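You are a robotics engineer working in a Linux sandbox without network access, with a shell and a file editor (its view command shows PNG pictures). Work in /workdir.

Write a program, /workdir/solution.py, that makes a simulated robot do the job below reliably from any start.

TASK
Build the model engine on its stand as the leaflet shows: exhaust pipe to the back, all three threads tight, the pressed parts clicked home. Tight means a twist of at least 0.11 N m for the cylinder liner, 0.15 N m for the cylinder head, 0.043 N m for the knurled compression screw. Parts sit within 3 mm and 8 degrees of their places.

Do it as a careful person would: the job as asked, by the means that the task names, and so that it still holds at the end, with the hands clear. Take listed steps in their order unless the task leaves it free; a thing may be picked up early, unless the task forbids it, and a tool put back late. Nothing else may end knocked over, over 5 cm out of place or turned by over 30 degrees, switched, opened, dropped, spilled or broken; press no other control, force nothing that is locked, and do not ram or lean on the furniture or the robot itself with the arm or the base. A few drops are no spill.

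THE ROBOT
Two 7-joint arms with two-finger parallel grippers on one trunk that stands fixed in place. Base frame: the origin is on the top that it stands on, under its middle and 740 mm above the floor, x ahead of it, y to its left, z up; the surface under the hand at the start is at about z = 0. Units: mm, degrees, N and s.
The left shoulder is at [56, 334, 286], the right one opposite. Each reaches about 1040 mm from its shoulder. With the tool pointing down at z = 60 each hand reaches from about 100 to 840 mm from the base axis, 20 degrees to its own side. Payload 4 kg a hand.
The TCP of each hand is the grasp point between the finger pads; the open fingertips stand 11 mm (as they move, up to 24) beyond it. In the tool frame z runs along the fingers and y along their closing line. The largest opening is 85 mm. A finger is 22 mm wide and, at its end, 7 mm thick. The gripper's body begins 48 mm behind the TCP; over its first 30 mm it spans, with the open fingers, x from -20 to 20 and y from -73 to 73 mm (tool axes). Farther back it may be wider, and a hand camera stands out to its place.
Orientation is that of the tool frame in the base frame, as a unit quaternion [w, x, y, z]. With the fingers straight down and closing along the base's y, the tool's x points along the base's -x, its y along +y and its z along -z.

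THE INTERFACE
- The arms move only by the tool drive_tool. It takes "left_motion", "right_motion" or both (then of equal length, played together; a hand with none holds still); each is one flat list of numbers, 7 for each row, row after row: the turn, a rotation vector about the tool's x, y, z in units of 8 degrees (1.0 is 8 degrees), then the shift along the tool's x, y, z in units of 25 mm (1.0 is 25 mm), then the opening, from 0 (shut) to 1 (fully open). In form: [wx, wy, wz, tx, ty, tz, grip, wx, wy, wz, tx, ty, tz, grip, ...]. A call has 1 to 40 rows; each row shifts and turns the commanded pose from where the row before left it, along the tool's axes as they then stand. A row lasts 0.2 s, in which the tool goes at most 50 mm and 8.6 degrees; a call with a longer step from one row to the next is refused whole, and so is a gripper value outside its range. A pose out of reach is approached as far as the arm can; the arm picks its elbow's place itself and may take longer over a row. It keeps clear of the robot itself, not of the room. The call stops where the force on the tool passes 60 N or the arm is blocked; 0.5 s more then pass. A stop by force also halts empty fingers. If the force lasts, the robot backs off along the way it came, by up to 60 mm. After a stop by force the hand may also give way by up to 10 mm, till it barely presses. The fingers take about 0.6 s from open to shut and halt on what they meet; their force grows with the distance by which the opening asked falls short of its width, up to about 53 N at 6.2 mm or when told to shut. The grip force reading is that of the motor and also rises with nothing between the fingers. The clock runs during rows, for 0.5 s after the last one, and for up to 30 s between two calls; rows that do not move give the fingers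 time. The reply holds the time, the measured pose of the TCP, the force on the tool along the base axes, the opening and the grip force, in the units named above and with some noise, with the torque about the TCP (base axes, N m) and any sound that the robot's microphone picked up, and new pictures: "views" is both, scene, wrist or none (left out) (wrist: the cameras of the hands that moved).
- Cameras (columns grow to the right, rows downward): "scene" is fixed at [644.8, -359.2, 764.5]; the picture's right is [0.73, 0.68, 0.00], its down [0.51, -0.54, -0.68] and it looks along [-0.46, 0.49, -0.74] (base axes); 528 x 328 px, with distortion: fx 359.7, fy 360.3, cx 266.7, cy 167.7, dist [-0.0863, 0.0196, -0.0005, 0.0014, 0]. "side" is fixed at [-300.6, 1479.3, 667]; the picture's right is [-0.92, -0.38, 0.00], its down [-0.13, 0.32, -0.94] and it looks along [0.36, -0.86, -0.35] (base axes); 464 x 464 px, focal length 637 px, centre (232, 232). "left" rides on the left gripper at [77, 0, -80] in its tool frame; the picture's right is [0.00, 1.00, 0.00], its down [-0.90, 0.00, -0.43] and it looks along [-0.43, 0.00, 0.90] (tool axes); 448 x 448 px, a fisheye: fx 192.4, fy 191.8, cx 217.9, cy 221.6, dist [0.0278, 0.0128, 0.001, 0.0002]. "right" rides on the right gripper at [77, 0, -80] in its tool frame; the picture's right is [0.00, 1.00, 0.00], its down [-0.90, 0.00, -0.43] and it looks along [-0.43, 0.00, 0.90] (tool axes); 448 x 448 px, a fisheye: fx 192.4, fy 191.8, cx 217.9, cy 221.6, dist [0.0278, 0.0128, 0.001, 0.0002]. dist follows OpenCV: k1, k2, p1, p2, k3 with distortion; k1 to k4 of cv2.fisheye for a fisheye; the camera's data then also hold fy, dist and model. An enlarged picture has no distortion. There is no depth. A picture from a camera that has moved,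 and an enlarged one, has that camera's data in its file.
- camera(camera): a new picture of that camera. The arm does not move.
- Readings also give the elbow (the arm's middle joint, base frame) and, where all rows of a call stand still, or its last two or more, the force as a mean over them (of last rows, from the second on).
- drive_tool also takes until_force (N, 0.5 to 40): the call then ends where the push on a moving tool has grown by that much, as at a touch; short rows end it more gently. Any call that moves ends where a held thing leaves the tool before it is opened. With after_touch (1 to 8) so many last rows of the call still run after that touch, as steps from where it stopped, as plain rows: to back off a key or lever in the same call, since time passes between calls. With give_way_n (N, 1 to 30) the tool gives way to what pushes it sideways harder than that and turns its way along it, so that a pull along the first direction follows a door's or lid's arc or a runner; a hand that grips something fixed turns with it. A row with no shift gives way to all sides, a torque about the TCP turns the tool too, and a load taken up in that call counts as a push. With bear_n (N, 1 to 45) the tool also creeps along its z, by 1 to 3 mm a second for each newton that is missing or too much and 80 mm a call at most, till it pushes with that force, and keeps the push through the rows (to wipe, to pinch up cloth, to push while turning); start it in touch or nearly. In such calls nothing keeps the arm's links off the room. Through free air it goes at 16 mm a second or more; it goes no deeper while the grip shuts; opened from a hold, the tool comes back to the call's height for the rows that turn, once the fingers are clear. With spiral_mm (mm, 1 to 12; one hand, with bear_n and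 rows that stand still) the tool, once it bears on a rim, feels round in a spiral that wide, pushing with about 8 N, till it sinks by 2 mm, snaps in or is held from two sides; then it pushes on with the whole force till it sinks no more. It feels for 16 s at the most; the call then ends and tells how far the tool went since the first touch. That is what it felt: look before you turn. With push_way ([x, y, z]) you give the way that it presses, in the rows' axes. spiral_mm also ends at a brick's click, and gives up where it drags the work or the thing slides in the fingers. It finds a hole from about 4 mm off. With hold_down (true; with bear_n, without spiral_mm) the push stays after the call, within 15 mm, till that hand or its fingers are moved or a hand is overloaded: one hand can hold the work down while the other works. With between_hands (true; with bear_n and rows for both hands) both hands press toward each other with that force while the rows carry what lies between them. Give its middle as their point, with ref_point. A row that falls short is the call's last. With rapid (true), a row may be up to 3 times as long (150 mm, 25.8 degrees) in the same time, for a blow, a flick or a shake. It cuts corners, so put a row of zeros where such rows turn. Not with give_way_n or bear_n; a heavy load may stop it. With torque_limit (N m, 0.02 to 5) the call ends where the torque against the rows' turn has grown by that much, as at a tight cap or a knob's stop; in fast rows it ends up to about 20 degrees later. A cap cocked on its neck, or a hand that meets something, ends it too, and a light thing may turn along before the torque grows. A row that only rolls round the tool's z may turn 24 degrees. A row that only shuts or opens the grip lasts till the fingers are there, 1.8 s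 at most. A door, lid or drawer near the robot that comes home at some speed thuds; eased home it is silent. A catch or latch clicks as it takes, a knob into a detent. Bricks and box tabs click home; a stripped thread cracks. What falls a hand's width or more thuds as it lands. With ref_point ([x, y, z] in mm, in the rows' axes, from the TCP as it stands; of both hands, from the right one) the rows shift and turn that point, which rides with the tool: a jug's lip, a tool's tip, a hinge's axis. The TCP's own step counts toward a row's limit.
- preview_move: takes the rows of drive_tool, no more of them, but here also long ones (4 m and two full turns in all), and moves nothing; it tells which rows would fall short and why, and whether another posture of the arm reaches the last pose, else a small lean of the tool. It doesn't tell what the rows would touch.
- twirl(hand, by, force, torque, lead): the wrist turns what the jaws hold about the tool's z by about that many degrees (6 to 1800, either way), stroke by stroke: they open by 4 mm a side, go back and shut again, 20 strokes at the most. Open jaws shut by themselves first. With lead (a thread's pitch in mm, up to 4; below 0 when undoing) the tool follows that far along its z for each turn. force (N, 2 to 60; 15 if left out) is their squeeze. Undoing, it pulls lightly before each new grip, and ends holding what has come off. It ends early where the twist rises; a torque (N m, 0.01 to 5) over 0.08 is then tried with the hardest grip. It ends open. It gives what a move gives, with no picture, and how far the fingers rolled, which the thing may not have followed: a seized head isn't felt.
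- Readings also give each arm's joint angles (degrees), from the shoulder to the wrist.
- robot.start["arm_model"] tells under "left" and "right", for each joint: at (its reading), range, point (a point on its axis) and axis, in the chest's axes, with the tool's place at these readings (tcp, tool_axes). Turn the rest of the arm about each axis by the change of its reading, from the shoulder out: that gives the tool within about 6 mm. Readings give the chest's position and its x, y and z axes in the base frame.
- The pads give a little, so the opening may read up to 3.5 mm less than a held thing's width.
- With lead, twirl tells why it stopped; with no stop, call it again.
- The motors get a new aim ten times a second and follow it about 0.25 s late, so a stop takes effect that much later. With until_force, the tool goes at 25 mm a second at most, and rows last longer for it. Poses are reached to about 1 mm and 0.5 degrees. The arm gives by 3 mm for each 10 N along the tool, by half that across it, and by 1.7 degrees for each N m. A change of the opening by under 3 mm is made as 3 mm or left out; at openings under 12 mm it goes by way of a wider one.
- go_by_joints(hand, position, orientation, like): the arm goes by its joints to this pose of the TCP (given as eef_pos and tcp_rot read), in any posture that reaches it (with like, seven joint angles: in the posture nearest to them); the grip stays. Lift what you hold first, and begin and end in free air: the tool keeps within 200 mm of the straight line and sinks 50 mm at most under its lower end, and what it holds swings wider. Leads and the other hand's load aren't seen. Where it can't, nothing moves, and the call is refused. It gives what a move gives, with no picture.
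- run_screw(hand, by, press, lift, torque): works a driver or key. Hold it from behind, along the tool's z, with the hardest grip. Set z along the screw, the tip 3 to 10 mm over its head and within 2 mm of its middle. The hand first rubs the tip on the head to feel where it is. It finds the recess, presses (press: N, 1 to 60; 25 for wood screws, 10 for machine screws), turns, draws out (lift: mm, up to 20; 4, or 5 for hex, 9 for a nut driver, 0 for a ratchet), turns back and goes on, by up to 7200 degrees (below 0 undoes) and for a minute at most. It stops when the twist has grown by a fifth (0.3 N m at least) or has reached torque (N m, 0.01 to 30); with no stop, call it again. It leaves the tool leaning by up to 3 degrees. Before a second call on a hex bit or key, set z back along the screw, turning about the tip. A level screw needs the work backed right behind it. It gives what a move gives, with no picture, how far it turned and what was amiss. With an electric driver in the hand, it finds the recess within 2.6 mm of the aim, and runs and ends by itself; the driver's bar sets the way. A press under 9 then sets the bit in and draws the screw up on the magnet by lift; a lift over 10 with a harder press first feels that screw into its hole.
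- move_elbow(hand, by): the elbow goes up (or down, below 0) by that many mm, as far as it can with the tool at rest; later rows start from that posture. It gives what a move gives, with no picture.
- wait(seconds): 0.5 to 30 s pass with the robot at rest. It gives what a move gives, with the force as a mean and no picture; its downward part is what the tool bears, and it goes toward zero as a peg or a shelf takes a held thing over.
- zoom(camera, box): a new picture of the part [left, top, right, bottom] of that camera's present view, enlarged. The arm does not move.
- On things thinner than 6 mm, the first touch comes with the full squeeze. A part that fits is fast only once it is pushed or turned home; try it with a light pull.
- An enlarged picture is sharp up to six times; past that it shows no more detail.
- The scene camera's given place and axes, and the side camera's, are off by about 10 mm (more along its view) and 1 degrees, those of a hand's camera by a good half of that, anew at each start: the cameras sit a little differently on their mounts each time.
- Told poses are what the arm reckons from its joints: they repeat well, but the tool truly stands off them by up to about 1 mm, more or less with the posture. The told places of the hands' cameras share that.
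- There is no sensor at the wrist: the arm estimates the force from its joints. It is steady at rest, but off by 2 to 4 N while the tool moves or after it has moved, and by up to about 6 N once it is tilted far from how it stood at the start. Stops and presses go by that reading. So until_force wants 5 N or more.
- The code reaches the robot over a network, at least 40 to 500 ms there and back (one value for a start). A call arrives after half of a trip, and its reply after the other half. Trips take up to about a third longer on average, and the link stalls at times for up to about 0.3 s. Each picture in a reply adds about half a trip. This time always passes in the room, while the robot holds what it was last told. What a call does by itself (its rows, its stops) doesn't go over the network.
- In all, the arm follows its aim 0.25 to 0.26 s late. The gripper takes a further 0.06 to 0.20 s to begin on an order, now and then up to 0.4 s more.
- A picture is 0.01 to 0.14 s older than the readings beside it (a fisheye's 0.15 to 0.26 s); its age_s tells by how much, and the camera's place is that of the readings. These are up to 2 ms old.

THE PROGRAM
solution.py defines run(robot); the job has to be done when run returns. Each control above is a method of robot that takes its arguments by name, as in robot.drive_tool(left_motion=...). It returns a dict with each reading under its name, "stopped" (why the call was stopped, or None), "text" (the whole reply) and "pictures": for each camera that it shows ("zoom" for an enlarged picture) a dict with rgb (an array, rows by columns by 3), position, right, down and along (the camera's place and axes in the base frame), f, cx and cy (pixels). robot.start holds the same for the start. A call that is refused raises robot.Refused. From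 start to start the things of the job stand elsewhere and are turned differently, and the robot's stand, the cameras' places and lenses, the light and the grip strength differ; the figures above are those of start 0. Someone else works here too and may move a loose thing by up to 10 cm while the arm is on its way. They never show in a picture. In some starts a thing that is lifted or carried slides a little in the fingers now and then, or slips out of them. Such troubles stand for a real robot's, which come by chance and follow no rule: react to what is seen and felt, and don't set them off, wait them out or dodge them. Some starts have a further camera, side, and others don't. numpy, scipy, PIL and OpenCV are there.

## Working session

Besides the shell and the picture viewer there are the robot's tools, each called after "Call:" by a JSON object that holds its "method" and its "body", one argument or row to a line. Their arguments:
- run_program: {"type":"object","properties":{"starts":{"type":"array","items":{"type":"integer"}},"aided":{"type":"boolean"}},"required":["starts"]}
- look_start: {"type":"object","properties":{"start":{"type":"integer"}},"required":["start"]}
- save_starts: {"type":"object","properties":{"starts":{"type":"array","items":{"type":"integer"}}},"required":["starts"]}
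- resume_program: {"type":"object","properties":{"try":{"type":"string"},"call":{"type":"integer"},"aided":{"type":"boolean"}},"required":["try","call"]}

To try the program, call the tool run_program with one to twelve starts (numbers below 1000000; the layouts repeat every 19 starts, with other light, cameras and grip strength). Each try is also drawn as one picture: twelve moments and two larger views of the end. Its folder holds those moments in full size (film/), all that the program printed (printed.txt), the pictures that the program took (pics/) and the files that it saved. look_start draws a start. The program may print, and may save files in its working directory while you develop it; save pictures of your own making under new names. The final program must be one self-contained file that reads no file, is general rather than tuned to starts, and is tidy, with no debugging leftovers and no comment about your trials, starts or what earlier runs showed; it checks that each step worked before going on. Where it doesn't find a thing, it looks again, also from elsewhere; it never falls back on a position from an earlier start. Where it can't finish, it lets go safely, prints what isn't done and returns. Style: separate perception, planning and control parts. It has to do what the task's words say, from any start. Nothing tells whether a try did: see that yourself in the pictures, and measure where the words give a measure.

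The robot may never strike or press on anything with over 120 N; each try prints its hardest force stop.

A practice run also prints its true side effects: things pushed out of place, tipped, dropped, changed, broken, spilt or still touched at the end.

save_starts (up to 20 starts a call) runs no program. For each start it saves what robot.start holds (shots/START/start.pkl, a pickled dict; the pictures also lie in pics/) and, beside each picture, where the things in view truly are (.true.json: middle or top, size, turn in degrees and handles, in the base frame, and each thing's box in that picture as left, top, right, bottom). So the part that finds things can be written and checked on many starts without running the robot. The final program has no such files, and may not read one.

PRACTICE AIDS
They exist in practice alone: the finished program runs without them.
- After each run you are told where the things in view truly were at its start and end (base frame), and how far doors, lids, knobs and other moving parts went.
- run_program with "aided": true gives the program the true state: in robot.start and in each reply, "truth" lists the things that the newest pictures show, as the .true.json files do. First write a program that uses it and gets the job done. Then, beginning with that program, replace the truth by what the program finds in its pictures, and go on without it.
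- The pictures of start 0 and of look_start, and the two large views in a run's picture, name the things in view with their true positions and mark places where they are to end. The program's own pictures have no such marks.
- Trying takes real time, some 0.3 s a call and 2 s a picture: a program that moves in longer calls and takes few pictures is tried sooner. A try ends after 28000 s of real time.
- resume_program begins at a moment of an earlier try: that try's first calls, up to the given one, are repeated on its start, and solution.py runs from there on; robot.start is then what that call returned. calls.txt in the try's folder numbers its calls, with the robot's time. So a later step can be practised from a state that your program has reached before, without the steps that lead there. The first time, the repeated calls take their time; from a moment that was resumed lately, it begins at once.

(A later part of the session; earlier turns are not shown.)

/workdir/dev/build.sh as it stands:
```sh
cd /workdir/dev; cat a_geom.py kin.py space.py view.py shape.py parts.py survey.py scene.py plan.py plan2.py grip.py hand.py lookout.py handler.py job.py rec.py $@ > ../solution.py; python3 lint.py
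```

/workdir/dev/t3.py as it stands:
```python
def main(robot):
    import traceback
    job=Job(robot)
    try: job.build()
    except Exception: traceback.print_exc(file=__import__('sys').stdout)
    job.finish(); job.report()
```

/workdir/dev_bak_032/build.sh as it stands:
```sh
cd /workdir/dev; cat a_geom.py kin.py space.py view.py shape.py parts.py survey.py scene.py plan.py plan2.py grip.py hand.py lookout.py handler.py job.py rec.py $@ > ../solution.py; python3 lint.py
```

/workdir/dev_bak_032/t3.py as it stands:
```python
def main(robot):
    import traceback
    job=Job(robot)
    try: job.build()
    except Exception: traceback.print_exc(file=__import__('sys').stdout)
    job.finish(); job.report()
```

Call:
{"method": "run_program", "body": {
  "starts": [1000,1001,1002,1003,1004,1005,1006,1007,1008,1009,1010,1011]
}}

```text
start 1000: the program ran to its end; ended at 2217 s after 859 calls; force stops 0; side effects: none; picture: runs/032_start1000/film.png
truly, at the start (base frame, mm): exhaust ring middle [265.0, 287.0, 21.0], turned -55.0 degrees; finned jacket middle [384.0, 200.0, 26.0], turned 165.0 degrees; fuel tank middle [423.0, -164.0, 45.0], turned 98.0 degrees; cylinder liner middle [169.0, 149.0, 20.0], turned 120.0 degrees; contra piston middle [370.0, 280.0, 23.0], turned -90.0 degrees; cylinder head middle [216.0, -237.0, 27.0], turned 2.0 degrees; knurled compression screw middle [375.0, -270.0, 29.0], turned -90.0 degrees; intake venturi middle [413.0, -49.0, 23.0], turned -154.0 degrees; air filter middle [471.0, 87.0, 12.0], turned 86.0 degrees; tank cap middle [173.0, -144.0, 7.0], turned -143.0 degrees; model engine leaflet middle [584.0, -44.0, 133.0], turned -90.0 degrees; engine crankcase middle [275.0, 10.0, 59.0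], turned -90.0 degrees; engine board middle [315.0, 10.0, 15.0], turned -90.0 degrees; club t-shirt middle [444.0, -465.0, 35.0], its own corners (two of the hem, then the upper outer ends) [[363.0, -461.0, 2.0], [439.0, -442.0, 1.0], [460.0, -563.0, 1.0], [383.0, -392.0, 3.0]], the middle of its top edge [535.0, -518.0, 2.0], 17% lying open
truly, at the end (base frame, mm): exhaust ring middle [287.0, 14.0, 93.0], turned -92.0 degrees; finned jacket middle [275.0, 14.0, 110.0], turned 133.0 degrees; fuel tank middle [275.0, -60.0, 57.0], turned 125.0 degrees; cylinder liner middle [275.0, 15.0, 103.0], turned 113.0 degrees; contra piston middle [275.0, 15.0, 129.0], turned 108.0 degrees; cylinder head middle [275.0, 15.0, 133.0], turned -83.0 degrees; knurled compression screw middle [275.0, 15.0, 150.0], turned 11.0 degrees; intake venturi middle [275.0, 63.0, 80.0], turned 135.0 degrees; air filter middle [275.0, 63.0, 99.0], turned -114.0 degrees; tank cap middle [275.0, -60.0, 85.0], turned 173.0 degrees
Looking again: the cylinder liner slipped out of the fingers.
Looking again: the finned jacket slipped out of the fingers.
Looking again: the fingers did not close on the finned jacket.
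Looking again: the contra piston slipped out of the fingers.
Looking again: the fuel tank slipped out of the fingers.
The engine is built.

start 1001: the program ran to its end; ended at 1709 s after 660 calls; force stops 0; side effects: none; picture: runs/032_start1001/film.png
truly, at the start (base frame, mm): exhaust ring middle [265.0, 287.0, 21.0], turned -55.0 degrees; finned jacket middle [427.0, 142.0, 26.0], turned -95.0 degrees; fuel tank middle [364.0, -194.0, 45.0], turned 29.0 degrees; cylinder liner middle [149.0, 183.0, 16.0], turned -123.0 degrees; contra piston middle [370.0, 280.0, 23.0], turned -90.0 degrees; cylinder head middle [168.0, -214.0, 12.0], turned 154.0 degrees; knurled compression screw middle [375.0, -270.0, 29.0], turned -90.0 degrees; intake venturi middle [397.0, -128.0, 23.0], turned -175.0 degrees; air filter middle [358.0, 166.0, 27.0], turned 62.0 degrees; tank cap middle [303.0, -337.0, 7.0], turned 138.0 degrees; model engine leaflet middle [594.0, 47.0, 133.0], turned -90.0 degrees; engine crankcase middle [275.0, 10.0, 59.0], turned -90.0 degrees; engine board middle [315.0, 10.0, 15.0], turned -90.0 degrees
truly, at the end (base frame, mm): exhaust ring middle [288.0, 16.0, 93.0], turned -91.0 degrees; finned jacket middle [275.0, 15.0, 110.0], turned -124.0 degrees; fuel tank middle [276.0, -59.0, 57.0], turned 29.0 degrees; cylinder liner middle [275.0, 16.0, 103.0], turned -29.0 degrees; contra piston middle [275.0, 16.0, 129.0], turned -134.0 degrees; cylinder head middle [275.0, 16.0, 133.0], turned 120.0 degrees; knurled compression screw middle [275.0, 16.0, 150.0], turned -75.0 degrees; intake venturi middle [275.0, 64.0, 80.0], turned 91.0 degrees; air filter middle [275.0, 64.0, 99.0], turned 63.0 degrees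; tank cap middle [276.0, -59.0, 85.0], turned 168.0 degrees
The engine is built.

start 1002: the program ran to its end; ended at 2211 s after 864 calls; force stops 0; side effects: none; picture: runs/032_start1002/film.png
truly, at the start (base frame, mm): exhaust ring middle [265.0, 287.0, 21.0], turned -55.0 degrees; finned jacket middle [425.0, 96.0, 26.0], turned -80.0 degrees; fuel tank middle [374.0, 32.0, 45.0], turned 78.0 degrees; cylinder liner middle [149.0, 190.0, 16.0], turned 171.0 degrees; contra piston middle [370.0, 280.0, 23.0], turned -90.0 degrees; cylinder head middle [168.0, -281.0, 12.0], turned 6.0 degrees; knurled compression screw middle [375.0, -270.0, 29.0], turned -90.0 degrees; intake venturi middle [344.0, -85.0, 23.0], turned 163.0 degrees; air filter middle [479.0, 20.0, 12.0], turned 137.0 degrees; tank cap middle [295.0, -194.0, 22.0], turned 78.0 degrees; model engine leaflet middle [587.0, 7.0, 133.0], turned -92.0 degrees; engine crankcase middle [275.0, 10.0, 59.0], turned -90.0 degrees; engine board middle [315.0, 10.0, 15.0], turned -90.0 degrees; club t-shirt middle [444.0, -465.0, 35.0], its own corners (two of the hem, then the upper outer ends) [[363.0, -461.0, 2.0], [439.0, -442.0, 1.0], [460.0, -563.0, 1.0], [383.0, -392.0, 3.0]], the middle of its top edge [535.0, -518.0, 2.0], 17% lying open; spares box leaflet middle [914.0, 570.0, 273.0], turned -90.0 degrees
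truly, at the end (base frame, mm): exhaust ring middle [288.0, 17.0, 93.0], turned -87.0 degrees; finned jacket middle [275.0, 15.0, 110.0], turned -66.0 degrees; fuel tank middle [276.0, -59.0, 57.0], turned -110.0 degrees; cylinder liner middle [276.0, 15.0, 103.0], turned 93.0 degrees; contra piston middle [276.0, 15.0, 129.0], turned 121.0 degrees; cylinder head middle [276.0, 15.0, 133.0], turned 110.0 degrees; knurled compression screw middle [276.0, 15.0, 150.0], turned 0.0 degrees; intake venturi middle [276.0, 63.0, 80.0], turned 106.0 degrees; air filter middle [276.0, 63.0, 99.0], turned 178.0 degrees; tank cap middle [276.0, -59.0, 85.0], turned 167.0 degrees
Looking again: the fingers did not close on the exhaust ring.
The engine is built.

start 1003: the program ran to its end; ended at 1829 s after 723 calls; force stops 0; side effects: none; picture: runs/032_start1003/film.png
truly, at the start (base frame, mm): exhaust ring middle [265.0, 337.0, 21.0], turned -55.0 degrees; finned jacket middle [371.0, 129.0, 26.0], turned -53.0 degrees; fuel tank middle [396.0, -75.0, 45.0], turned 159.0 degrees; cylinder liner middle [214.0, 219.0, 31.0], turned -144.0 degrees; contra piston middle [370.0, 330.0, 23.0], turned -90.0 degrees; cylinder head middle [149.0, -94.0, 12.0], turned -120.0 degrees; knurled compression screw middle [375.0, -220.0, 29.0], turned -90.0 degrees; intake venturi middle [395.0, 270.0, 23.0], turned 149.0 degrees; air filter middle [366.0, 20.0, 27.0], turned 15.0 degrees; tank cap middle [234.0, -289.0, 11.0], turned 31.0 degrees; model engine leaflet middle [594.0, 125.0, 133.0], turned -86.0 degrees; engine crankcase middle [275.0, 60.0, 59.0], turned -90.0 degrees; engine board middle [315.0, 60.0, 15.0], turned -90.0 degrees
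truly, at the end (base frame, mm): exhaust ring middle [288.0, 65.0, 93.0], turned -92.0 degrees; finned jacket middle [275.0, 65.0, 110.0], turned -146.0 degrees; fuel tank middle [276.0, -10.0, 57.0], turned -157.0 degrees; cylinder liner middle [276.0, 65.0, 103.0], turned 164.0 degrees; contra piston middle [276.0, 65.0, 129.0], turned 150.0 degrees; cylinder head middle [276.0, 65.0, 133.0], turned -145.0 degrees; knurled compression screw middle [276.0, 65.0, 150.0], turned -92.0 degrees; intake venturi middle [276.0, 113.0, 80.0], turned 14.0 degrees; air filter middle [276.0, 113.0, 99.0], turned 1.0 degrees; tank cap middle [276.0, -10.0, 85.0], turned -111.0 degrees
Looking again: the fingers did not close on the finned jacket.
The engine is built.

start 1004: the program ran to its end; ended at 2030 s after 803 calls; force stops 0; side effects: none; picture: runs/032_start1004/film.png
truly, at the start (base frame, mm): exhaust ring middle [265.0, 287.0, 21.0], turned -55.0 degrees; finned jacket middle [397.0, -30.0, 26.0], turned 3.0 degrees; fuel tank middle [415.0, -151.0, 45.0], turned 0.0 degrees; cylinder liner middle [214.0, 162.0, 31.0], turned -140.0 degrees; contra piston middle [370.0, 280.0, 23.0], turned -90.0 degrees; cylinder head middle [255.0, -348.0, 20.0], turned -172.0 degrees; knurled compression screw middle [375.0, -270.0, 29.0], turned -90.0 degrees; intake venturi middle [355.0, 125.0, 23.0], turned 127.0 degrees; air filter middle [384.0, -95.0, 27.0], turned 80.0 degrees; tank cap middle [309.0, -302.0, 22.0], turned 0.0 degrees; model engine leaflet middle [569.0, 4.0, 133.0], turned -90.0 degrees; engine crankcase middle [275.0, 10.0, 59.0], turned -90.0 degrees; engine board middle [315.0, 10.0, 15.0], turned -90.0 degrees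; club t-shirt middle [444.0, -465.0, 35.0], its own corners (two of the hem, then the upper outer ends) [[363.0, -461.0, 2.0], [439.0, -442.0, 1.0], [460.0, -563.0, 1.0], [383.0, -392.0, 3.0]], the middle of its top edge [535.0, -518.0, 2.0], 17% lying open
truly, at the end (base frame, mm): exhaust ring middle [288.0, 14.0, 93.0], turned -93.0 degrees; finned jacket middle [275.0, 14.0, 110.0], turned 90.0 degrees; fuel tank middle [275.0, -60.0, 57.0], turned -15.0 degrees; cylinder liner middle [275.0, 15.0, 103.0], turned -40.0 degrees; contra piston middle [275.0, 15.0, 129.0], turned 178.0 degrees; cylinder head middle [275.0, 15.0, 133.0], turned -6.0 degrees; knurled compression screw middle [275.0, 15.0, 150.0], turned -64.0 degrees; intake venturi middle [276.0, 63.0, 80.0], turned -91.0 degrees; air filter middle [276.0, 63.0, 99.0], turned 48.0 degrees; tank cap middle [275.0, -60.0, 85.0], turned 14.0 degrees
Looking again: the cylinder liner slipped out of the fingers.
Looking again: the cylinder head slipped out of the fingers.
The engine is built.

start 1005: the program ran to its end; ended at 2164 s after 841 calls; force stops 0; side effects: none; picture: runs/032_start1005/film.png
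truly, at the start (base frame, mm): exhaust ring middle [265.0, 187.0, 21.0], turned -55.0 degrees; finned jacket middle [421.0, 84.0, 26.0], turned -15.0 degrees; fuel tank middle [339.0, -313.0, 45.0], turned -35.0 degrees; cylinder liner middle [287.0, 79.0, 31.0], turned -72.0 degrees; contra piston middle [370.0, 180.0, 23.0], turned -90.0 degrees; cylinder head middle [232.0, -333.0, 27.0], turned -151.0 degrees; knurled compression screw middle [375.0, -370.0, 29.0], turned -90.0 degrees; intake venturi middle [367.0, 65.0, 23.0], turned 137.0 degrees; air filter middle [386.0, -226.0, 27.0], turned -161.0 degrees; tank cap middle [177.0, -299.0, 7.0], turned 90.0 degrees; model engine leaflet middle [609.0, -52.0, 133.0], turned -90.0 degrees; club t-shirt middle [444.0, -565.0, 35.0], its own corners (two of the hem, then the upper outer ends) [[363.0, -561.0, 2.0], [439.0, -542.0, 1.0], [460.0, -663.0, 1.0], [383.0, -492.0, 3.0]], the middle of its top edge [535.0, -618.0, 2.0], 17% lying open; engine crankcase middle [275.0, -90.0, 59.0], turned -90.0 degrees; engine board middle [315.0, -90.0, 15.0], turned -90.0 degrees
truly, at the end (base frame, mm): exhaust ring middle [288.0, -86.0, 93.0], turned -92.0 degrees; finned jacket middle [275.0, -85.0, 110.0], turned 28.0 degrees; fuel tank middle [275.0, -160.0, 57.0], turned -141.0 degrees; cylinder liner middle [275.0, -85.0, 103.0], turned -85.0 degrees; contra piston middle [275.0, -85.0, 129.0], turned 134.0 degrees; cylinder head middle [275.0, -85.0, 133.0], turned 171.0 degrees; knurled compression screw middle [275.0, -85.0, 150.0], turned -94.0 degrees; intake venturi middle [275.0, -37.0, 80.0], turned -105.0 degrees; air filter middle [275.0, -37.0, 99.0], turned -177.0 degrees; tank cap middle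 [275.0, -160.0, 85.0], turned -170.0 degrees
Looking again: the exhaust ring slipped out of the fingers.
Looking again: the venturi slipped out of the fingers.
Looking again: the air filter is not on its seat.
The engine is built.

start 1006: the program ran to its end; ended at 1867 s after 698 calls; force stops 0; side effects: none; picture: runs/032_start1006/film.png
truly, at the start (base frame, mm): exhaust ring middle [265.0, 237.0, 21.0], turned -55.0 degrees; finned jacket middle [421.0, 89.0, 26.0], turned 147.0 degrees; fuel tank middle [416.0, -236.0, 45.0], turned 32.0 degrees; cylinder liner middle [134.0, -15.0, 16.0], turned 130.0 degrees; contra piston middle [370.0, 230.0, 23.0], turned -90.0 degrees; cylinder head middle [346.0, -390.0, 19.0], turned -108.0 degrees; knurled compression screw middle [375.0, -320.0, 29.0], turned -90.0 degrees; intake venturi middle [427.0, -153.0, 23.0], turned -121.0 degrees; air filter middle [462.0, -98.0, 12.0], turned 85.0 degrees; tank cap middle [257.0, -176.0, 22.0], turned 121.0 degrees; model engine leaflet middle [610.0, -2.0, 133.0], turned -91.0 degrees; club t-shirt middle [444.0, -515.0, 35.0], its own corners (two of the hem, then the upper outer ends) [[363.0, -511.0, 2.0], [439.0, -492.0, 1.0], [460.0, -613.0, 1.0], [383.0, -442.0, 3.0]], the middle of its top edge [535.0, -568.0, 2.0], 17% lying open; engine crankcase middle [275.0, -40.0, 59.0], turned -90.0 degrees; engine board middle [315.0, -40.0, 15.0], turned -90.0 degrees
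truly, at the end (base frame, mm): exhaust ring middle [288.0, -34.0, 93.0], turned -87.0 degrees; finned jacket middle [275.0, -35.0, 110.0], turned 117.0 degrees; fuel tank middle [275.0, -110.0, 57.0], turned -44.0 degrees; cylinder liner middle [275.0, -35.0, 103.0], turned 41.0 degrees; contra piston middle [275.0, -35.0, 129.0], turned -45.0 degrees; cylinder head middle [275.0, -35.0, 133.0], turned -24.0 degrees; knurled compression screw middle [275.0, -35.0, 150.0], turned -66.0 degrees; intake venturi middle [275.0, 13.0, 80.0], turned 70.0 degrees; air filter middle [275.0, 13.0, 99.0], turned -25.0 degrees; tank cap middle [275.0, -110.0, 85.0], turned 135.0 degrees
Looking again: the exhaust ring slipped out of the fingers.
The engine is built.

start 1007: the program ran to its end; ended at 2079 s after 727 calls; force stops 0; side effects: none; picture: runs/032_start1007/film.png
truly, at the start (base frame, mm): exhaust ring middle [215.0, 337.0, 21.0], turned -55.0 degrees; finned jacket middle [341.0, 118.0, 26.0], turned 62.0 degrees; fuel tank middle [335.0, -57.0, 45.0], turned 92.0 degrees; cylinder liner middle [125.0, 27.0, 23.0], turned 166.0 degrees; contra piston middle [320.0, 330.0, 23.0], turned -90.0 degrees; cylinder head middle [123.0, -198.0, 12.0], turned -132.0 degrees; knurled compression screw middle [325.0, -220.0, 29.0], turned -90.0 degrees; intake venturi middle [362.0, 48.0, 23.0], turned -70.0 degrees; air filter middle [416.0, -82.0, 14.0], turned -53.0 degrees; tank cap middle [271.0, -238.0, 22.0], turned 167.0 degrees; model engine leaflet middle [540.0, 59.0, 133.0], turned -97.0 degrees; engine crankcase middle [225.0, 60.0, 59.0], turned -90.0 degrees; engine board middle [265.0, 60.0, 15.0], turned -90.0 degrees
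truly, at the end (base frame, mm): exhaust ring middle [237.0, 66.0, 93.0], turned -89.0 degrees; finned jacket middle [225.0, 66.0, 110.0], turned 47.0 degrees; fuel tank middle [225.0, -10.0, 57.0], turned 138.0 degrees; cylinder liner middle [225.0, 65.0, 103.0], turned 96.0 degrees; contra piston middle [225.0, 65.0, 129.0], turned -90.0 degrees; cylinder head middle [225.0, 65.0, 133.0], turned -157.0 degrees; knurled compression screw middle [225.0, 65.0, 150.0], turned -62.0 degrees; intake venturi middle [225.0, 113.0, 80.0], turned -46.0 degrees; air filter middle [225.0, 113.0, 99.0], turned 44.0 degrees; tank cap middle [225.0, -10.0, 85.0], turned -165.0 degrees
Looking again: the cylinder liner slipped out of the fingers.
The engine is built.

start 1008: the program ran to its end; ended at 2001 s after 736 calls; force stops 0; side effects: none; picture: runs/032_start1008/film.png
truly, at the start (base frame, mm): exhaust ring middle [265.0, 287.0, 21.0], turned -55.0 degrees; finned jacket middle [377.0, 190.0, 26.0], turned 165.0 degrees; fuel tank middle [396.0, -207.0, 45.0], turned -53.0 degrees; cylinder liner middle [86.0, 218.0, 16.0], turned 122.0 degrees; contra piston middle [370.0, 280.0, 23.0], turned -90.0 degrees; cylinder head middle [184.0, -313.0, 20.0], turned 27.0 degrees; knurled compression screw middle [375.0, -270.0, 29.0], turned -90.0 degrees; intake venturi middle [459.0, 192.0, 8.0], turned -3.0 degrees; air filter middle [355.0, -54.0, 27.0], turned 148.0 degrees; tank cap middle [282.0, -225.0, 22.0], turned -43.0 degrees; model engine leaflet middle [589.0, -50.0, 133.0], turned -93.0 degrees; engine crankcase middle [275.0, 10.0, 59.0], turned -90.0 degrees; engine board middle [315.0, 10.0, 15.0], turned -90.0 degrees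; club t-shirt middle [444.0, -465.0, 35.0], its own corners (two of the hem, then the upper outer ends) [[363.0, -460.0, 2.0], [439.0, -442.0, 1.0], [460.0, -563.0, 1.0], [383.0, -392.0, 3.0]], the middle of its top edge [536.0, -518.0, 2.0], 17% lying open
truly, at the end (base frame, mm): exhaust ring middle [287.0, 14.0, 93.0], turned -93.0 degrees; finned jacket middle [275.0, 15.0, 110.0], turned 134.0 degrees; fuel tank middle [396.0, -207.0, 45.0], turned -54.0 degrees; cylinder liner middle [275.0, 15.0, 103.0], turned -178.0 degrees; contra piston middle [275.0, 15.0, 129.0], turned -119.0 degrees; cylinder head middle [275.0, 15.0, 133.0], turned 42.0 degrees; knurled compression screw middle [275.0, 15.0, 150.0], turned -65.0 degrees; intake venturi middle [459.0, 192.0, 8.0], turned -3.0 degrees; air filter middle [355.0, -54.0, 27.0], turned 148.0 degrees; tank cap middle [282.0, -225.0, 22.0], turned -43.0 degrees
Looking again: the fingers met something on the way to the venturi.
Looking again: the fingers met something on the way to the venturi.
Looking again: the fingers met something on the way to the venturi.
Looking again: the fingers met something on the way to the venturi.
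Looking again: the fingers met something on the way to the venturi.
Looking again: the fingers met something on the way to the venturi.
Looking again: the fingers met something on the way to the venturi.
Looking again: the fingers met something on the way to the venturi.
Looking again: the fingers met something on the way to the venturi.
Looking again: the fingers met something on the way to the venturi.
Looking again: the fingers met something on the way to the venturi.
Looking again: the fingers met something on the way to the venturi.
Giving up: the venturi would not go on.
Not done: venturi, air filter, fuel tank, tank cap.

start 1009: the program ran to its end; ended at 2578 s after 990 calls; force stops 0; side effects: none; picture: runs/032_start1009/film.png
truly, at the start (base frame, mm): exhaust ring middle [215.0, 287.0, 21.0], turned -55.0 degrees; finned jacket middle [274.0, 164.0, 26.0], turned 142.0 degrees; fuel tank middle [268.0, -157.0, 45.0], turned 66.0 degrees; cylinder liner middle [88.0, 184.0, 16.0], turned -147.0 degrees; contra piston middle [320.0, 280.0, 23.0], turned -90.0 degrees; cylinder head middle [132.0, -275.0, 21.0], turned -103.0 degrees; knurled compression screw middle [325.0, -270.0, 29.0], turned -90.0 degrees; intake venturi middle [372.0, -6.0, 23.0], turned -169.0 degrees; air filter middle [352.0, 147.0, 27.0], turned 124.0 degrees; tank cap middle [256.0, -333.0, 12.0], turned -47.0 degrees; model engine leaflet middle [511.0, -52.0, 133.0], turned -89.0 degrees; engine board middle [265.0, 10.0, 15.0], turned -90.0 degrees; engine crankcase middle [225.0, 10.0, 59.0], turned -90.0 degrees
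truly, at the end (base frame, mm): exhaust ring middle [237.0, 15.0, 93.0], turned -89.0 degrees; finned jacket middle [225.0, 15.0, 110.0], turned 65.0 degrees; fuel tank middle [268.0, -157.0, 45.0], turned 66.0 degrees; cylinder liner middle [225.0, 15.0, 103.0], turned 120.0 degrees; contra piston middle [225.0, 15.0, 129.0], turned -179.0 degrees; cylinder head middle [225.0, 15.0, 133.0], turned -28.0 degrees; knurled compression screw middle [349.0, -232.0, 23.0], turned -27.0 degrees; intake venturi middle [372.0, -6.0, 23.0], turned -169.0 degrees; air filter middle [352.0, 147.0, 27.0], turned 124.0 degrees; tank cap middle [256.0, -333.0, 12.0], turned -50.0 degrees
Looking again: the cylinder liner slipped out of the fingers.
Looking again: the cylinder liner slipped out of the fingers.
Looking again: the cylinder liner slipped out of the fingers.
Looking again: the exhaust ring slipped out of the fingers.
Looking again: the exhaust ring slipped out of the fingers.
Looking again: the cylinder head slipped out of the fingers.
Looking again: the left arm was stopped: stopped (left hand): the arm was blocked (hand on something outside); the commanded pose is now the measured one.
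Looking again: the compression screw slipped out of the fingers.
Looking again: zero-size array to reduction operation minimum which has no identity.
Looking again: zero-size array to reduction operation minimum which has no identity.
Looking again: zero-size array to reduction operation minimum which has no identity.
Giving up: the compression screw would not go on.
Not done: compression screw, venturi, air filter, fuel tank, tank cap.

start 1010: the program ran to its end; ended at 1800 s after 702 calls; force stops 0; side effects: none; picture: runs/032_start1010/film.png
truly, at the start (base frame, mm): exhaust ring middle [265.0, 287.0, 21.0], turned -55.0 degrees; finned jacket middle [337.0, 206.0, 26.0], turned -77.0 degrees; fuel tank middle [383.0, -63.0, 45.0], turned 1.0 degrees; cylinder liner middle [152.0, 173.0, 16.0], turned 154.0 degrees; contra piston middle [370.0, 280.0, 23.0], turned -90.0 degrees; cylinder head middle [247.0, -175.0, 27.0], turned -64.0 degrees; knurled compression screw middle [375.0, -270.0, 29.0], turned -90.0 degrees; intake venturi middle [423.0, 223.0, 23.0], turned 155.0 degrees; air filter middle [404.0, 136.0, 27.0], turned 10.0 degrees; tank cap middle [285.0, -308.0, 22.0], turned 99.0 degrees; model engine leaflet middle [608.0, 70.0, 133.0], turned -91.0 degrees; engine crankcase middle [275.0, 10.0, 59.0], turned -90.0 degrees; engine board middle [315.0, 10.0, 15.0], turned -90.0 degrees; club t-shirt middle [444.0, -465.0, 35.0], its own corners (two of the hem, then the upper outer ends) [[363.0, -460.0, 2.0], [439.0, -442.0, 1.0], [460.0, -563.0, 1.0], [383.0, -392.0, 3.0]], the middle of its top edge [536.0, -518.0, 2.0], 17% lying open
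truly, at the end (base frame, mm): exhaust ring middle [288.0, 14.0, 93.0], turned -90.0 degrees; finned jacket middle [276.0, 14.0, 110.0], turned -94.0 degrees; fuel tank middle [276.0, -60.0, 57.0], turned 46.0 degrees; cylinder liner middle [276.0, 15.0, 103.0], turned 31.0 degrees; contra piston middle [276.0, 15.0, 129.0], turned -134.0 degrees; cylinder head middle [276.0, 15.0, 133.0], turned 9.0 degrees; knurled compression screw middle [276.0, 15.0, 150.0], turned -65.0 degrees; intake venturi middle [276.0, 63.0, 80.0], turned -16.0 degrees; air filter middle [276.0, 63.0, 99.0], turned -67.0 degrees; tank cap middle [276.0, -60.0, 85.0], turned 114.0 degrees
Looking again: the finned jacket slipped out of the fingers.
The engine is built.

start 1011: the program ran to its end; ended at 1834 s after 752 calls; force stops 0; side effects: none; picture: runs/032_start1011/film.png
truly, at the start (base frame, mm): exhaust ring middle [265.0, 237.0, 21.0], turned -55.0 degrees; finned jacket middle [431.0, 181.0, 26.0], turned 95.0 degrees; fuel tank middle [391.0, -248.0, 45.0], turned -86.0 degrees; cylinder liner middle [129.0, 8.0, 16.0], turned -149.0 degrees; contra piston middle [370.0, 230.0, 23.0], turned -90.0 degrees; cylinder head middle [328.0, -359.0, 27.0], turned 171.0 degrees; knurled compression screw middle [375.0, -320.0, 29.0], turned -90.0 degrees; intake venturi middle [429.0, -175.0, 23.0], turned 141.0 degrees; air filter middle [396.0, -89.0, 27.0], turned -17.0 degrees; tank cap middle [236.0, -287.0, 22.0], turned 78.0 degrees; club t-shirt middle [444.0, -515.0, 35.0], its own corners (two of the hem, then the upper outer ends) [[363.0, -511.0, 2.0], [439.0, -492.0, 1.0], [460.0, -613.0, 1.0], [383.0, -442.0, 3.0]], the middle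 of its top edge [535.0, -568.0, 2.0], 17% lying open; engine crankcase middle [275.0, -40.0, 59.0], turned -90.0 degrees; model engine leaflet middle [597.0, -51.0, 133.0], turned -86.0 degrees; engine board middle [315.0, -40.0, 15.0], turned -90.0 degrees
truly, at the end (base frame, mm): exhaust ring middle [288.0, -35.0, 93.0], turned -92.0 degrees; finned jacket middle [276.0, -35.0, 110.0], turned 63.0 degrees; fuel tank middle [276.0, -110.0, 57.0], turned 21.0 degrees; cylinder liner middle [275.0, -35.0, 103.0], turned 46.0 degrees; contra piston middle [275.0, -35.0, 129.0], turned -105.0 degrees; cylinder head middle [275.0, -35.0, 133.0], turned -61.0 degrees; knurled compression screw middle [275.0, -35.0, 150.0], turned 13.0 degrees; intake venturi middle [276.0, 13.0, 80.0], turned 39.0 degrees; air filter middle [276.0, 13.0, 99.0], turned 57.0 degrees; tank cap middle [276.0, -110.0, 85.0], turned 3.0 degrees
Looking again: the venturi is no longer where it was seen.
The engine is built.
```

```bash
cd /workdir/runs; ls 032_start1008 032_start1008/film; ls 032_start1008/pics | wc -l; ls 032_start1008/pics | tail -30; sed -n 1,3p 032_start1008/calls.txt | cut -c1-300; tail -60 032_start1008/calls.txt | cut -c1-220
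```

```text
032_start1008:
calls.txt
film
film.png
pics
printed.txt
solution.py

032_start1008/film:
00_0s.png
01_38s.png
02_113s.png
03_185s.png
04_278s.png
05_391s.png
06_703s.png
07_974s.png
08_1222s.png
09_1428s.png
10_1764s.png
11_2001s.png
420
744_zoom.json
744_zoom.png
746_zoom.json
746_zoom.png
748_zoom.json
748_zoom.png
752_zoom.json
752_zoom.png
754_zoom.json
754_zoom.png
756_zoom.json
756_zoom.png
760_zoom.json
760_zoom.png
767_zoom.json
767_zoom.png
769_zoom.json
769_zoom.png
771_zoom.json
771_zoom.png
775_zoom.json
775_zoom.png
780_zoom.json
780_zoom.png
782_zoom.json
782_zoom.png
784_zoom.json
784_zoom.png
788_zoom.json
788_zoom.png
1 2.1 s drive_tool
2 5.1 s drive_tool
3 8.0 s go_by_joints
677 1859.8 s go_by_joints
678 1860.0 s zoom
679 1862.5 s go_by_joints
680 1862.8 s zoom
681 1865.6 s go_by_joints
682 1867.5 s go_by_joints
683 1871.4 s go_by_joints
684 1871.7 s zoom
685 1874.5 s go_by_joints
686 1874.8 s zoom
687 1877.7 s go_by_joints
688 1877.9 s zoom
689 1880.5 s go_by_joints
690 1880.8 s zoom
691 1888.3 s go_by_joints
692 1892.1 s go_by_joints
693 1896.0 s go_by_joints
694 1896.2 s zoom
695 1899.6 s go_by_joints
696 1899.8 s zoom
697 1903.1 s go_by_joints
698 1903.3 s zoom
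699 1910.1 s drive_tool
700 1912.8 s go_by_joints
701 1915.3 s go_by_joints
702 1915.6 s zoom
703 1919.8 s drive_tool
704 1920.8 s drive_tool
705 1921.8 s drive_tool
706 1924.0 s drive_tool
707 1926.3 s go_by_joints
708 1928.3 s go_by_joints
709 1928.6 s zoom
710 1936.5 s go_by_joints
711 1936.8 s zoom
712 1939.4 s go_by_joints
713 1939.7 s zoom
714 1946.7 s drive_tool
715 1950.2 s go_by_joints
716 1954.3 s go_by_joints
717 1954.6 s zoom
718 1959.2 s drive_tool
719 1961.5 s drive_tool
720 1963.7 s go_by_joints
721 1964.0 s zoom
722 1967.3 s go_by_joints
723 1967.6 s zoom
724 1971.1 s go_by_joints
725 1971.3 s zoom
726 1978.3 s drive_tool
727 1981.7 s go_by_joints
728 1984.2 s go_by_joints
729 1984.5 s zoom
730 1988.8 s drive_tool
731 1990.1 s drive_tool
732 1991.0 s drive_tool
733 1993.2 s drive_tool
734 1995.4 s drive_tool
735 1997.8 s go_by_joints
736 2000.8 s go_by_joints
```

View /workdir/runs/032_start1008/film.png

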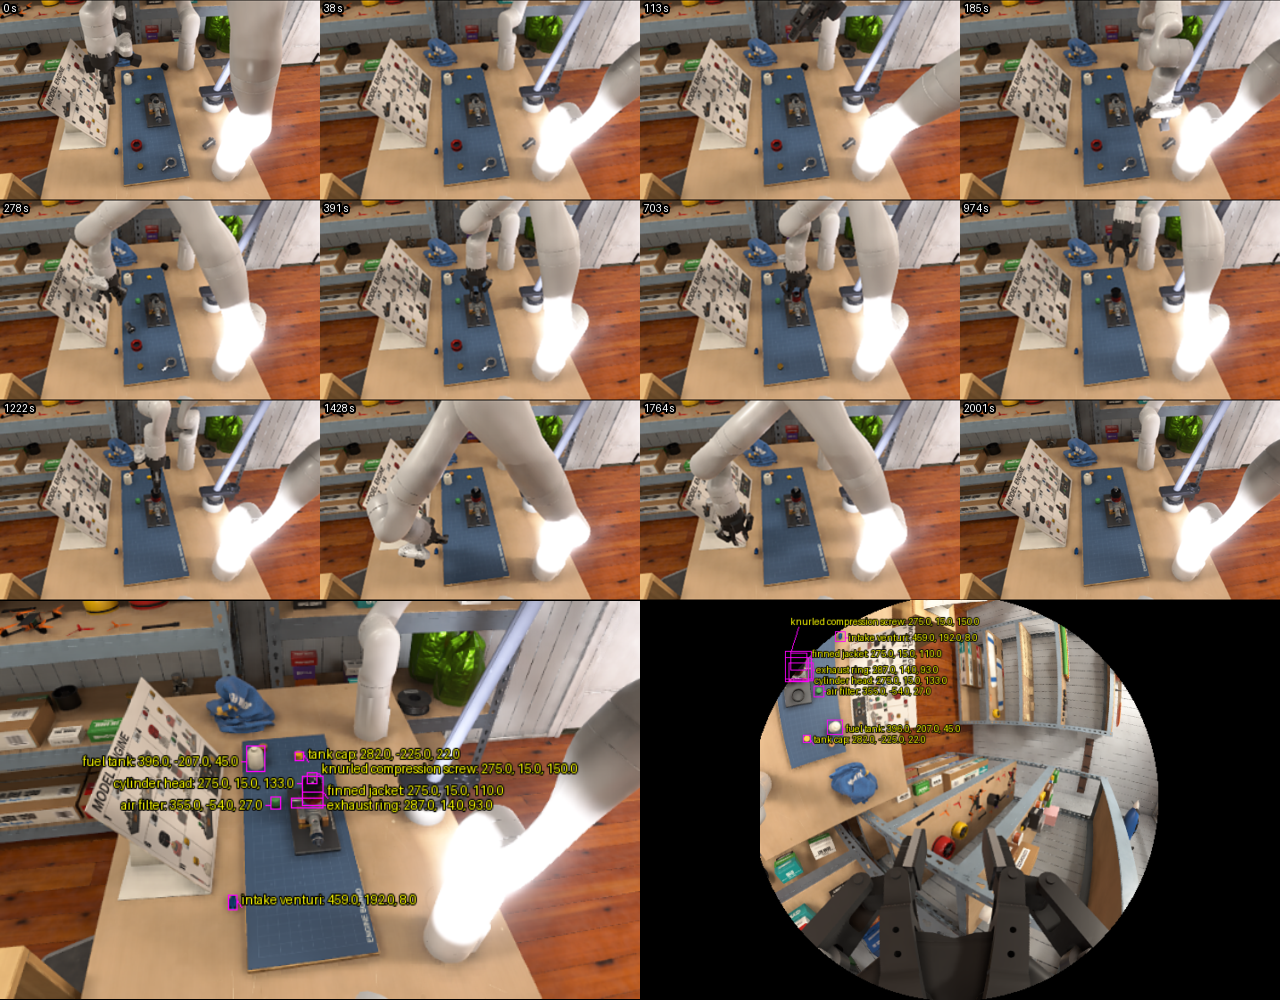

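```bash
cd /workdir/dev; sh build.sh t3.py; cat hist.py; cat /tmp/o1.py
```

```text
unknown attrs ['Pickler', 'Unpickler', '__module__', 'drive_tool', 'format_exc', 'go_by_joints', 'print_exc', 'stdout']
unused ['restore', 'run', 'time'] ['persistent_id', 'persistent_load']
import sys; sys.path.insert(0,'/workdir/dev')
from loadlog import *
np.set_printoptions(precision=1,suppress=True,linewidth=200)
L=load(sys.argv[1]); a,b=int(sys.argv[2]),int(sys.argv[3]); name=sys.argv[4] if len(sys.argv)>4 else None
for i,(n,k,e,tag) in enumerate(L['log'],1):
    if not a<=i<=b: continue
    h=k.get('hand') or k.get('camera') or ('left' if 'left_motion' in k else 'right')
    if h+'_eef_pos' in e:
        o={x:y for x,y in k.items() if 'motion' not in x and x not in('push_way','hand','position','orientation','like')}
        print(i,n[:5],h[0],'t%.0f'%e['clock'],np.array(e[h+'_eef_pos']),'F',np.round(e[h+'_force']).astype(int),'q',np.round(e[h+'_joint angles']).astype(int),('like',np.round(k['like']).astype(int).tolist()) if 'like' in k and np.abs(np.array(k['like'])-e[h+'_joint angles']).max()>6 else '','w',e[h+'_width'],len(k.get(h+'_motion',[]))//7 or '',o or '',(e['stopped'] or '')[:70])
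    else: print(i,n,e.get('refused',''),np.round(k['like']).astype(int) if 'like' in k else '',[(t['centre'],t['tilt'],t['yaw']) for t in e.get('truth',[]) if name and name in t['name']])
import sys; sys.path.insert(0,'/workdir/dev')
from off import *
open_solution()
import io
TRACE[0]=io.StringIO()
def state(run,cp):
    import pickle
    job=restore(f'/workdir/runs/{run}/cp_{cp}.pkl'); return job
def views_of(job,L,a,b):
    out=[]
    for i,(n,k,e,t) in enumerate(L['log'],1):
        if n=='zoom' and a<=i<=b:
            h=[h for h in job.hands if h.name==k['camera']][0]; h.part=h.held=None; h.read(e['state']); out.append(View(e['pictures']['zoom'],h))
    return out
def resume(run,cp,stop=None):
    import re
    n=int(re.search(r'CP %s (\d+)'%cp,open(f'/workdir/runs/{run}/trace.txt').read()).group(1))
    L=load(run); F=Fake(L,stop); F.i=n; REC.robot=F; REC.Refused=F.Refused; REC.log=[None]*n; REC.start=L['start']
    globals()['checkpoint']=lambda *a:None
    job=state(run,cp); return job,L
```

Call:
{"method": "run_program", "body": {
  "starts": [1008,1009,1000,1002,1003,1005],
  "aided": true
}}

```text
start 1008: the program ran to its end; ended at 2016 s after 756 calls; force stops 0; side effects: none; picture: runs/033_start1008/film.png
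truly, at the start (base frame, mm): exhaust ring middle [265.0, 287.0, 21.0], turned -55.0 degrees; finned jacket middle [377.0, 190.0, 26.0], turned 165.0 degrees; fuel tank middle [396.0, -207.0, 45.0], turned -53.0 degrees; cylinder liner middle [86.0, 218.0, 16.0], turned 122.0 degrees; contra piston middle [370.0, 280.0, 23.0], turned -90.0 degrees; cylinder head middle [184.0, -313.0, 20.0], turned 27.0 degrees; knurled compression screw middle [375.0, -270.0, 29.0], turned -90.0 degrees; intake venturi middle [459.0, 192.0, 8.0], turned -3.0 degrees; air filter middle [355.0, -54.0, 27.0], turned 148.0 degrees; tank cap middle [282.0, -225.0, 22.0], turned -43.0 degrees; model engine leaflet middle [589.0, -50.0, 133.0], turned -93.0 degrees; engine crankcase middle [275.0, 10.0, 59.0], turned -90.0 degrees; engine board middle [315.0, 10.0, 15.0], turned -90.0 degrees; club t-shirt middle [444.0, -465.0, 35.0], its own corners (two of the hem, then the upper outer ends) [[363.0, -460.0, 2.0], [439.0, -442.0, 1.0], [460.0, -563.0, 1.0], [383.0, -392.0, 3.0]], the middle of its top edge [536.0, -518.0, 2.0], 17% lying open
truly, at the end (base frame, mm): exhaust ring middle [287.0, 14.0, 93.0], turned -91.0 degrees; finned jacket middle [275.0, 15.0, 110.0], turned 135.0 degrees; fuel tank middle [396.0, -207.0, 45.0], turned -54.0 degrees; cylinder liner middle [275.0, 15.0, 103.0], turned -162.0 degrees; contra piston middle [275.0, 15.0, 129.0], turned -121.0 degrees; cylinder head middle [275.0, 15.0, 133.0], turned 42.0 degrees; knurled compression screw middle [275.0, 15.0, 150.0], turned -64.0 degrees; intake venturi middle [459.0, 192.0, 8.0], turned -3.0 degrees; air filter middle [355.0, -54.0, 27.0], turned 148.0 degrees; tank cap middle [282.0, -225.0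, 22.0], turned -43.0 degrees
Looking again: the fingers met something on the way to the venturi.
Looking again: the fingers met something on the way to the venturi.
Looking again: the fingers met something on the way to the venturi.
Looking again: the fingers met something on the way to the venturi.
Looking again: the fingers met something on the way to the venturi.
Looking again: the fingers met something on the way to the venturi.
Looking again: the fingers met something on the way to the venturi.
Looking again: the fingers met something on the way to the venturi.
Looking again: the fingers met something on the way to the venturi.
Looking again: the fingers met something on the way to the venturi.
Looking again: the fingers met something on the way to the venturi.
Looking again: the fingers met something on the way to the venturi.
Traceback (most recent call last):
  File "solution.py", line 2533, in main
    try: job.build()
         ~~~~~~~~~^^
  File "solution.py", line 2336, in build
    self.assemble()
    ~~~~~~~~~~~~~^^
  File "solution.py", line 2357, in assemble
    self.install(step)
    ~~~~~~~~~~~~^^^^^^
  File "solution.py", line 2387, in install
    raise NoWay("the %s would not go on" % step.part.name)
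<run_path>.NoWay: the venturi would not go on
Not done: venturi, air filter, fuel tank, tank cap.

start 1009: the program ran to its end; ended at 1922 s after 742 calls; force stops 0; side effects: none; picture: runs/033_start1009/film.png
truly, at the start (base frame, mm): exhaust ring middle [215.0, 287.0, 21.0], turned -55.0 degrees; finned jacket middle [274.0, 164.0, 26.0], turned 142.0 degrees; fuel tank middle [268.0, -157.0, 45.0], turned 66.0 degrees; cylinder liner middle [88.0, 184.0, 16.0], turned -147.0 degrees; contra piston middle [320.0, 280.0, 23.0], turned -90.0 degrees; cylinder head middle [132.0, -275.0, 21.0], turned -103.0 degrees; knurled compression screw middle [325.0, -270.0, 29.0], turned -90.0 degrees; intake venturi middle [372.0, -6.0, 23.0], turned -169.0 degrees; air filter middle [352.0, 147.0, 27.0], turned 124.0 degrees; tank cap middle [256.0, -333.0, 12.0], turned -47.0 degrees; model engine leaflet middle [511.0, -52.0, 133.0], turned -89.0 degrees; engine board middle [265.0, 10.0, 15.0], turned -90.0 degrees; engine crankcase middle [225.0, 10.0, 59.0], turned -90.0 degrees
truly, at the end (base frame, mm): exhaust ring middle [237.0, 15.0, 93.0], turned -91.0 degrees; finned jacket middle [225.0, 16.0, 110.0], turned 142.0 degrees; fuel tank middle [224.0, -59.0, 57.0], turned 66.0 degrees; cylinder liner middle [225.0, 15.0, 103.0], turned -83.0 degrees; contra piston middle [225.0, 15.0, 129.0], turned -105.0 degrees; cylinder head middle [225.0, 15.0, 133.0], turned -80.0 degrees; knurled compression screw middle [225.0, 15.0, 150.0], turned -2.0 degrees; intake venturi middle [225.0, 63.0, 80.0], turned 150.0 degrees; air filter middle [225.0, 63.0, 99.0], turned -175.0 degrees; tank cap middle [224.0, -59.0, 85.0],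 turned -86.0 degrees
Looking again: the exhaust ring slipped out of the fingers.
The engine is built.

start 1000: the program ran to its end; ended at 2473 s after 995 calls; force stops 1, the hardest at 75 N; side effects: none; picture: runs/033_start1000/film.png
truly, at the start (base frame, mm): exhaust ring middle [265.0, 287.0, 21.0], turned -55.0 degrees; finned jacket middle [384.0, 200.0, 26.0], turned 165.0 degrees; fuel tank middle [423.0, -164.0, 45.0], turned 98.0 degrees; cylinder liner middle [169.0, 149.0, 20.0], turned 120.0 degrees; contra piston middle [370.0, 280.0, 23.0], turned -90.0 degrees; cylinder head middle [216.0, -237.0, 27.0], turned 2.0 degrees; knurled compression screw middle [375.0, -270.0, 29.0], turned -90.0 degrees; intake venturi middle [413.0, -49.0, 23.0], turned -154.0 degrees; air filter middle [471.0, 87.0, 12.0], turned 86.0 degrees; tank cap middle [173.0, -144.0, 7.0], turned -143.0 degrees; model engine leaflet middle [584.0, -44.0, 133.0], turned -90.0 degrees; engine crankcase middle [275.0, 10.0, 59.0], turned -90.0 degrees; engine board middle [315.0, 10.0, 15.0], turned -90.0 degrees; club t-shirt middle [444.0, -465.0, 35.0], its own corners (two of the hem, then the upper outer ends) [[363.0, -461.0, 2.0], [439.0, -442.0, 1.0], [460.0, -563.0, 1.0], [383.0, -392.0, 3.0]], the middle of its top edge [535.0, -518.0, 2.0], 17% lying open
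truly, at the end (base frame, mm): exhaust ring middle [288.0, 15.0, 93.0], turned -91.0 degrees; finned jacket middle [275.0, 14.0, 110.0], turned 103.0 degrees; fuel tank middle [275.0, -60.0, 57.0], turned 67.0 degrees; cylinder liner middle [275.0, 15.0, 103.0], turned 88.0 degrees; contra piston middle [275.0, 15.0, 129.0], turned 135.0 degrees; cylinder head middle [275.0, 15.0, 133.0], turned -8.0 degrees; knurled compression screw middle [275.0, 15.0, 150.0], turned 5.0 degrees; intake venturi middle [275.0, 63.0, 80.0], turned -131.0 degrees; air filter middle [275.0, 63.0, 99.0], turned -154.0 degrees; tank cap middle [275.0, -60.0, 85.0], turned 158.0 degrees
Looking again: the cylinder liner slipped out of the fingers.
Looking again: the left arm was stopped: stopped (left hand): the force on the tool passed its limit at 75 N (the readings are from after the stop); the commanded pose is now the measured one.
Looking again: the fingers did not close on the finned jacket.
Looking again: the air filter slipped out of the fingers.
The engine is built.

start 1002: the program ran to its end; ended at 2063 s after 834 calls; force stops 0; side effects: none; picture: runs/033_start1002/film.png
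truly, at the start (base frame, mm): exhaust ring middle [265.0, 287.0, 21.0], turned -55.0 degrees; finned jacket middle [425.0, 96.0, 26.0], turned -80.0 degrees; fuel tank middle [374.0, 32.0, 45.0], turned 78.0 degrees; cylinder liner middle [149.0, 190.0, 16.0], turned 171.0 degrees; contra piston middle [370.0, 280.0, 23.0], turned -90.0 degrees; cylinder head middle [168.0, -281.0, 12.0], turned 6.0 degrees; knurled compression screw middle [375.0, -270.0, 29.0], turned -90.0 degrees; intake venturi middle [344.0, -85.0, 23.0], turned 163.0 degrees; air filter middle [479.0, 20.0, 12.0], turned 137.0 degrees; tank cap middle [295.0, -194.0, 22.0], turned 78.0 degrees; model engine leaflet middle [587.0, 7.0, 133.0], turned -92.0 degrees; engine crankcase middle [275.0, 10.0, 59.0], turned -90.0 degrees; engine board middle [315.0, 10.0, 15.0], turned -90.0 degrees; club t-shirt middle [444.0, -465.0, 35.0], its own corners (two of the hem, then the upper outer ends) [[363.0, -461.0, 2.0], [439.0, -442.0, 1.0], [460.0, -563.0, 1.0], [383.0, -392.0, 3.0]], the middle of its top edge [535.0, -518.0, 2.0], 17% lying open; spares box leaflet middle [914.0, 570.0, 273.0], turned -90.0 degrees
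truly, at the end (base frame, mm): exhaust ring middle [288.0, 16.0, 93.0], turned -90.0 degrees; finned jacket middle [276.0, 15.0, 110.0], turned -65.0 degrees; fuel tank middle [276.0, -59.0, 57.0], turned 64.0 degrees; cylinder liner middle [275.0, 15.0, 103.0], turned 90.0 degrees; contra piston middle [275.0, 15.0, 129.0], turned -30.0 degrees; cylinder head middle [275.0, 15.0, 133.0], turned -102.0 degrees; knurled compression screw middle [275.0, 15.0, 150.0], turned 13.0 degrees; intake venturi middle [276.0, 63.0, 80.0], turned 92.0 degrees; air filter middle [276.0, 63.0, 99.0], turned -149.0 degrees; tank cap middle [276.0, -59.0, 85.0], turned 63.0 degrees
Looking again: the fingers did not close on the cylinder head.
Looking again: the cylinder head is no longer where it was seen.
The engine is built.

start 1003: the program ran to its end; ended at 1969 s after 775 calls; force stops 0; side effects: none; picture: runs/033_start1003/film.png
truly, at the start (base frame, mm): exhaust ring middle [265.0, 337.0, 21.0], turned -55.0 degrees; finned jacket middle [371.0, 129.0, 26.0], turned -53.0 degrees; fuel tank middle [396.0, -75.0, 45.0], turned 159.0 degrees; cylinder liner middle [214.0, 219.0, 31.0], turned -144.0 degrees; contra piston middle [370.0, 330.0, 23.0], turned -90.0 degrees; cylinder head middle [149.0, -94.0, 12.0], turned -120.0 degrees; knurled compression screw middle [375.0, -220.0, 29.0], turned -90.0 degrees; intake venturi middle [395.0, 270.0, 23.0], turned 149.0 degrees; air filter middle [366.0, 20.0, 27.0], turned 15.0 degrees; tank cap middle [234.0, -289.0, 11.0], turned 31.0 degrees; model engine leaflet middle [594.0, 125.0, 133.0], turned -86.0 degrees; engine crankcase middle [275.0, 60.0, 59.0], turned -90.0 degrees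; engine board middle [315.0, 60.0, 15.0], turned -90.0 degrees
truly, at the end (base frame, mm): exhaust ring middle [288.0, 66.0, 93.0], turned -89.0 degrees; finned jacket middle [275.0, 66.0, 110.0], turned -83.0 degrees; fuel tank middle [275.0, -9.0, 57.0], turned -113.0 degrees; cylinder liner middle [275.0, 65.0, 103.0], turned -179.0 degrees; contra piston middle [275.0, 65.0, 129.0], turned 149.0 degrees; cylinder head middle [275.0, 65.0, 133.0], turned -143.0 degrees; knurled compression screw middle [275.0, 65.0, 150.0], turned -91.0 degrees; intake venturi middle [275.0, 113.0, 80.0], turned 15.0 degrees; air filter middle [275.0, 113.0, 99.0], turned -45.0 degrees; tank cap middle [275.0, -9.0, 85.0], turned -95.0 degrees
Looking again: the fingers did not close on the air filter.
The engine is built.

start 1005: the program ran to its end; ended at 1903 s after 744 calls; force stops 0; side effects: none; picture: runs/033_start1005/film.png
truly, at the start (base frame, mm): exhaust ring middle [265.0, 187.0, 21.0], turned -55.0 degrees; finned jacket middle [421.0, 84.0, 26.0], turned -15.0 degrees; fuel tank middle [339.0, -313.0, 45.0], turned -35.0 degrees; cylinder liner middle [287.0, 79.0, 31.0], turned -72.0 degrees; contra piston middle [370.0, 180.0, 23.0], turned -90.0 degrees; cylinder head middle [232.0, -333.0, 27.0], turned -151.0 degrees; knurled compression screw middle [375.0, -370.0, 29.0], turned -90.0 degrees; intake venturi middle [367.0, 65.0, 23.0], turned 137.0 degrees; air filter middle [386.0, -226.0, 27.0], turned -161.0 degrees; tank cap middle [177.0, -299.0, 7.0], turned 90.0 degrees; model engine leaflet middle [609.0, -52.0, 133.0], turned -90.0 degrees; club t-shirt middle [444.0, -565.0, 35.0], its own corners (two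 of the hem, then the upper outer ends) [[363.0, -561.0, 2.0], [439.0, -542.0, 1.0], [460.0, -663.0, 1.0], [383.0, -492.0, 3.0]], the middle of its top edge [535.0, -618.0, 2.0], 17% lying open; engine crankcase middle [275.0, -90.0, 59.0], turned -90.0 degrees; engine board middle [315.0, -90.0, 15.0], turned -90.0 degrees
truly, at the end (base frame, mm): exhaust ring middle [287.0, -86.0, 93.0], turned -91.0 degrees; finned jacket middle [275.0, -85.0, 110.0], turned -151.0 degrees; fuel tank middle [275.0, -159.0, 57.0], turned 9.0 degrees; cylinder liner middle [275.0, -85.0, 103.0], turned -112.0 degrees; contra piston middle [275.0, -85.0, 129.0], turned 134.0 degrees; cylinder head middle [275.0, -85.0, 133.0], turned 171.0 degrees; knurled compression screw middle [275.0, -85.0, 150.0], turned -94.0 degrees; intake venturi middle [275.0, -37.0, 80.0], turned 105.0 degrees; air filter middle [275.0, -37.0, 99.0], turned 18.0 degrees; tank cap middle [275.0, -159.0, 85.0], turned 176.0 degrees
Looking again: the exhaust ring slipped out of the fingers.
Looking again: the fingers met something on the way to the finned jacket.
The engine is built.
```

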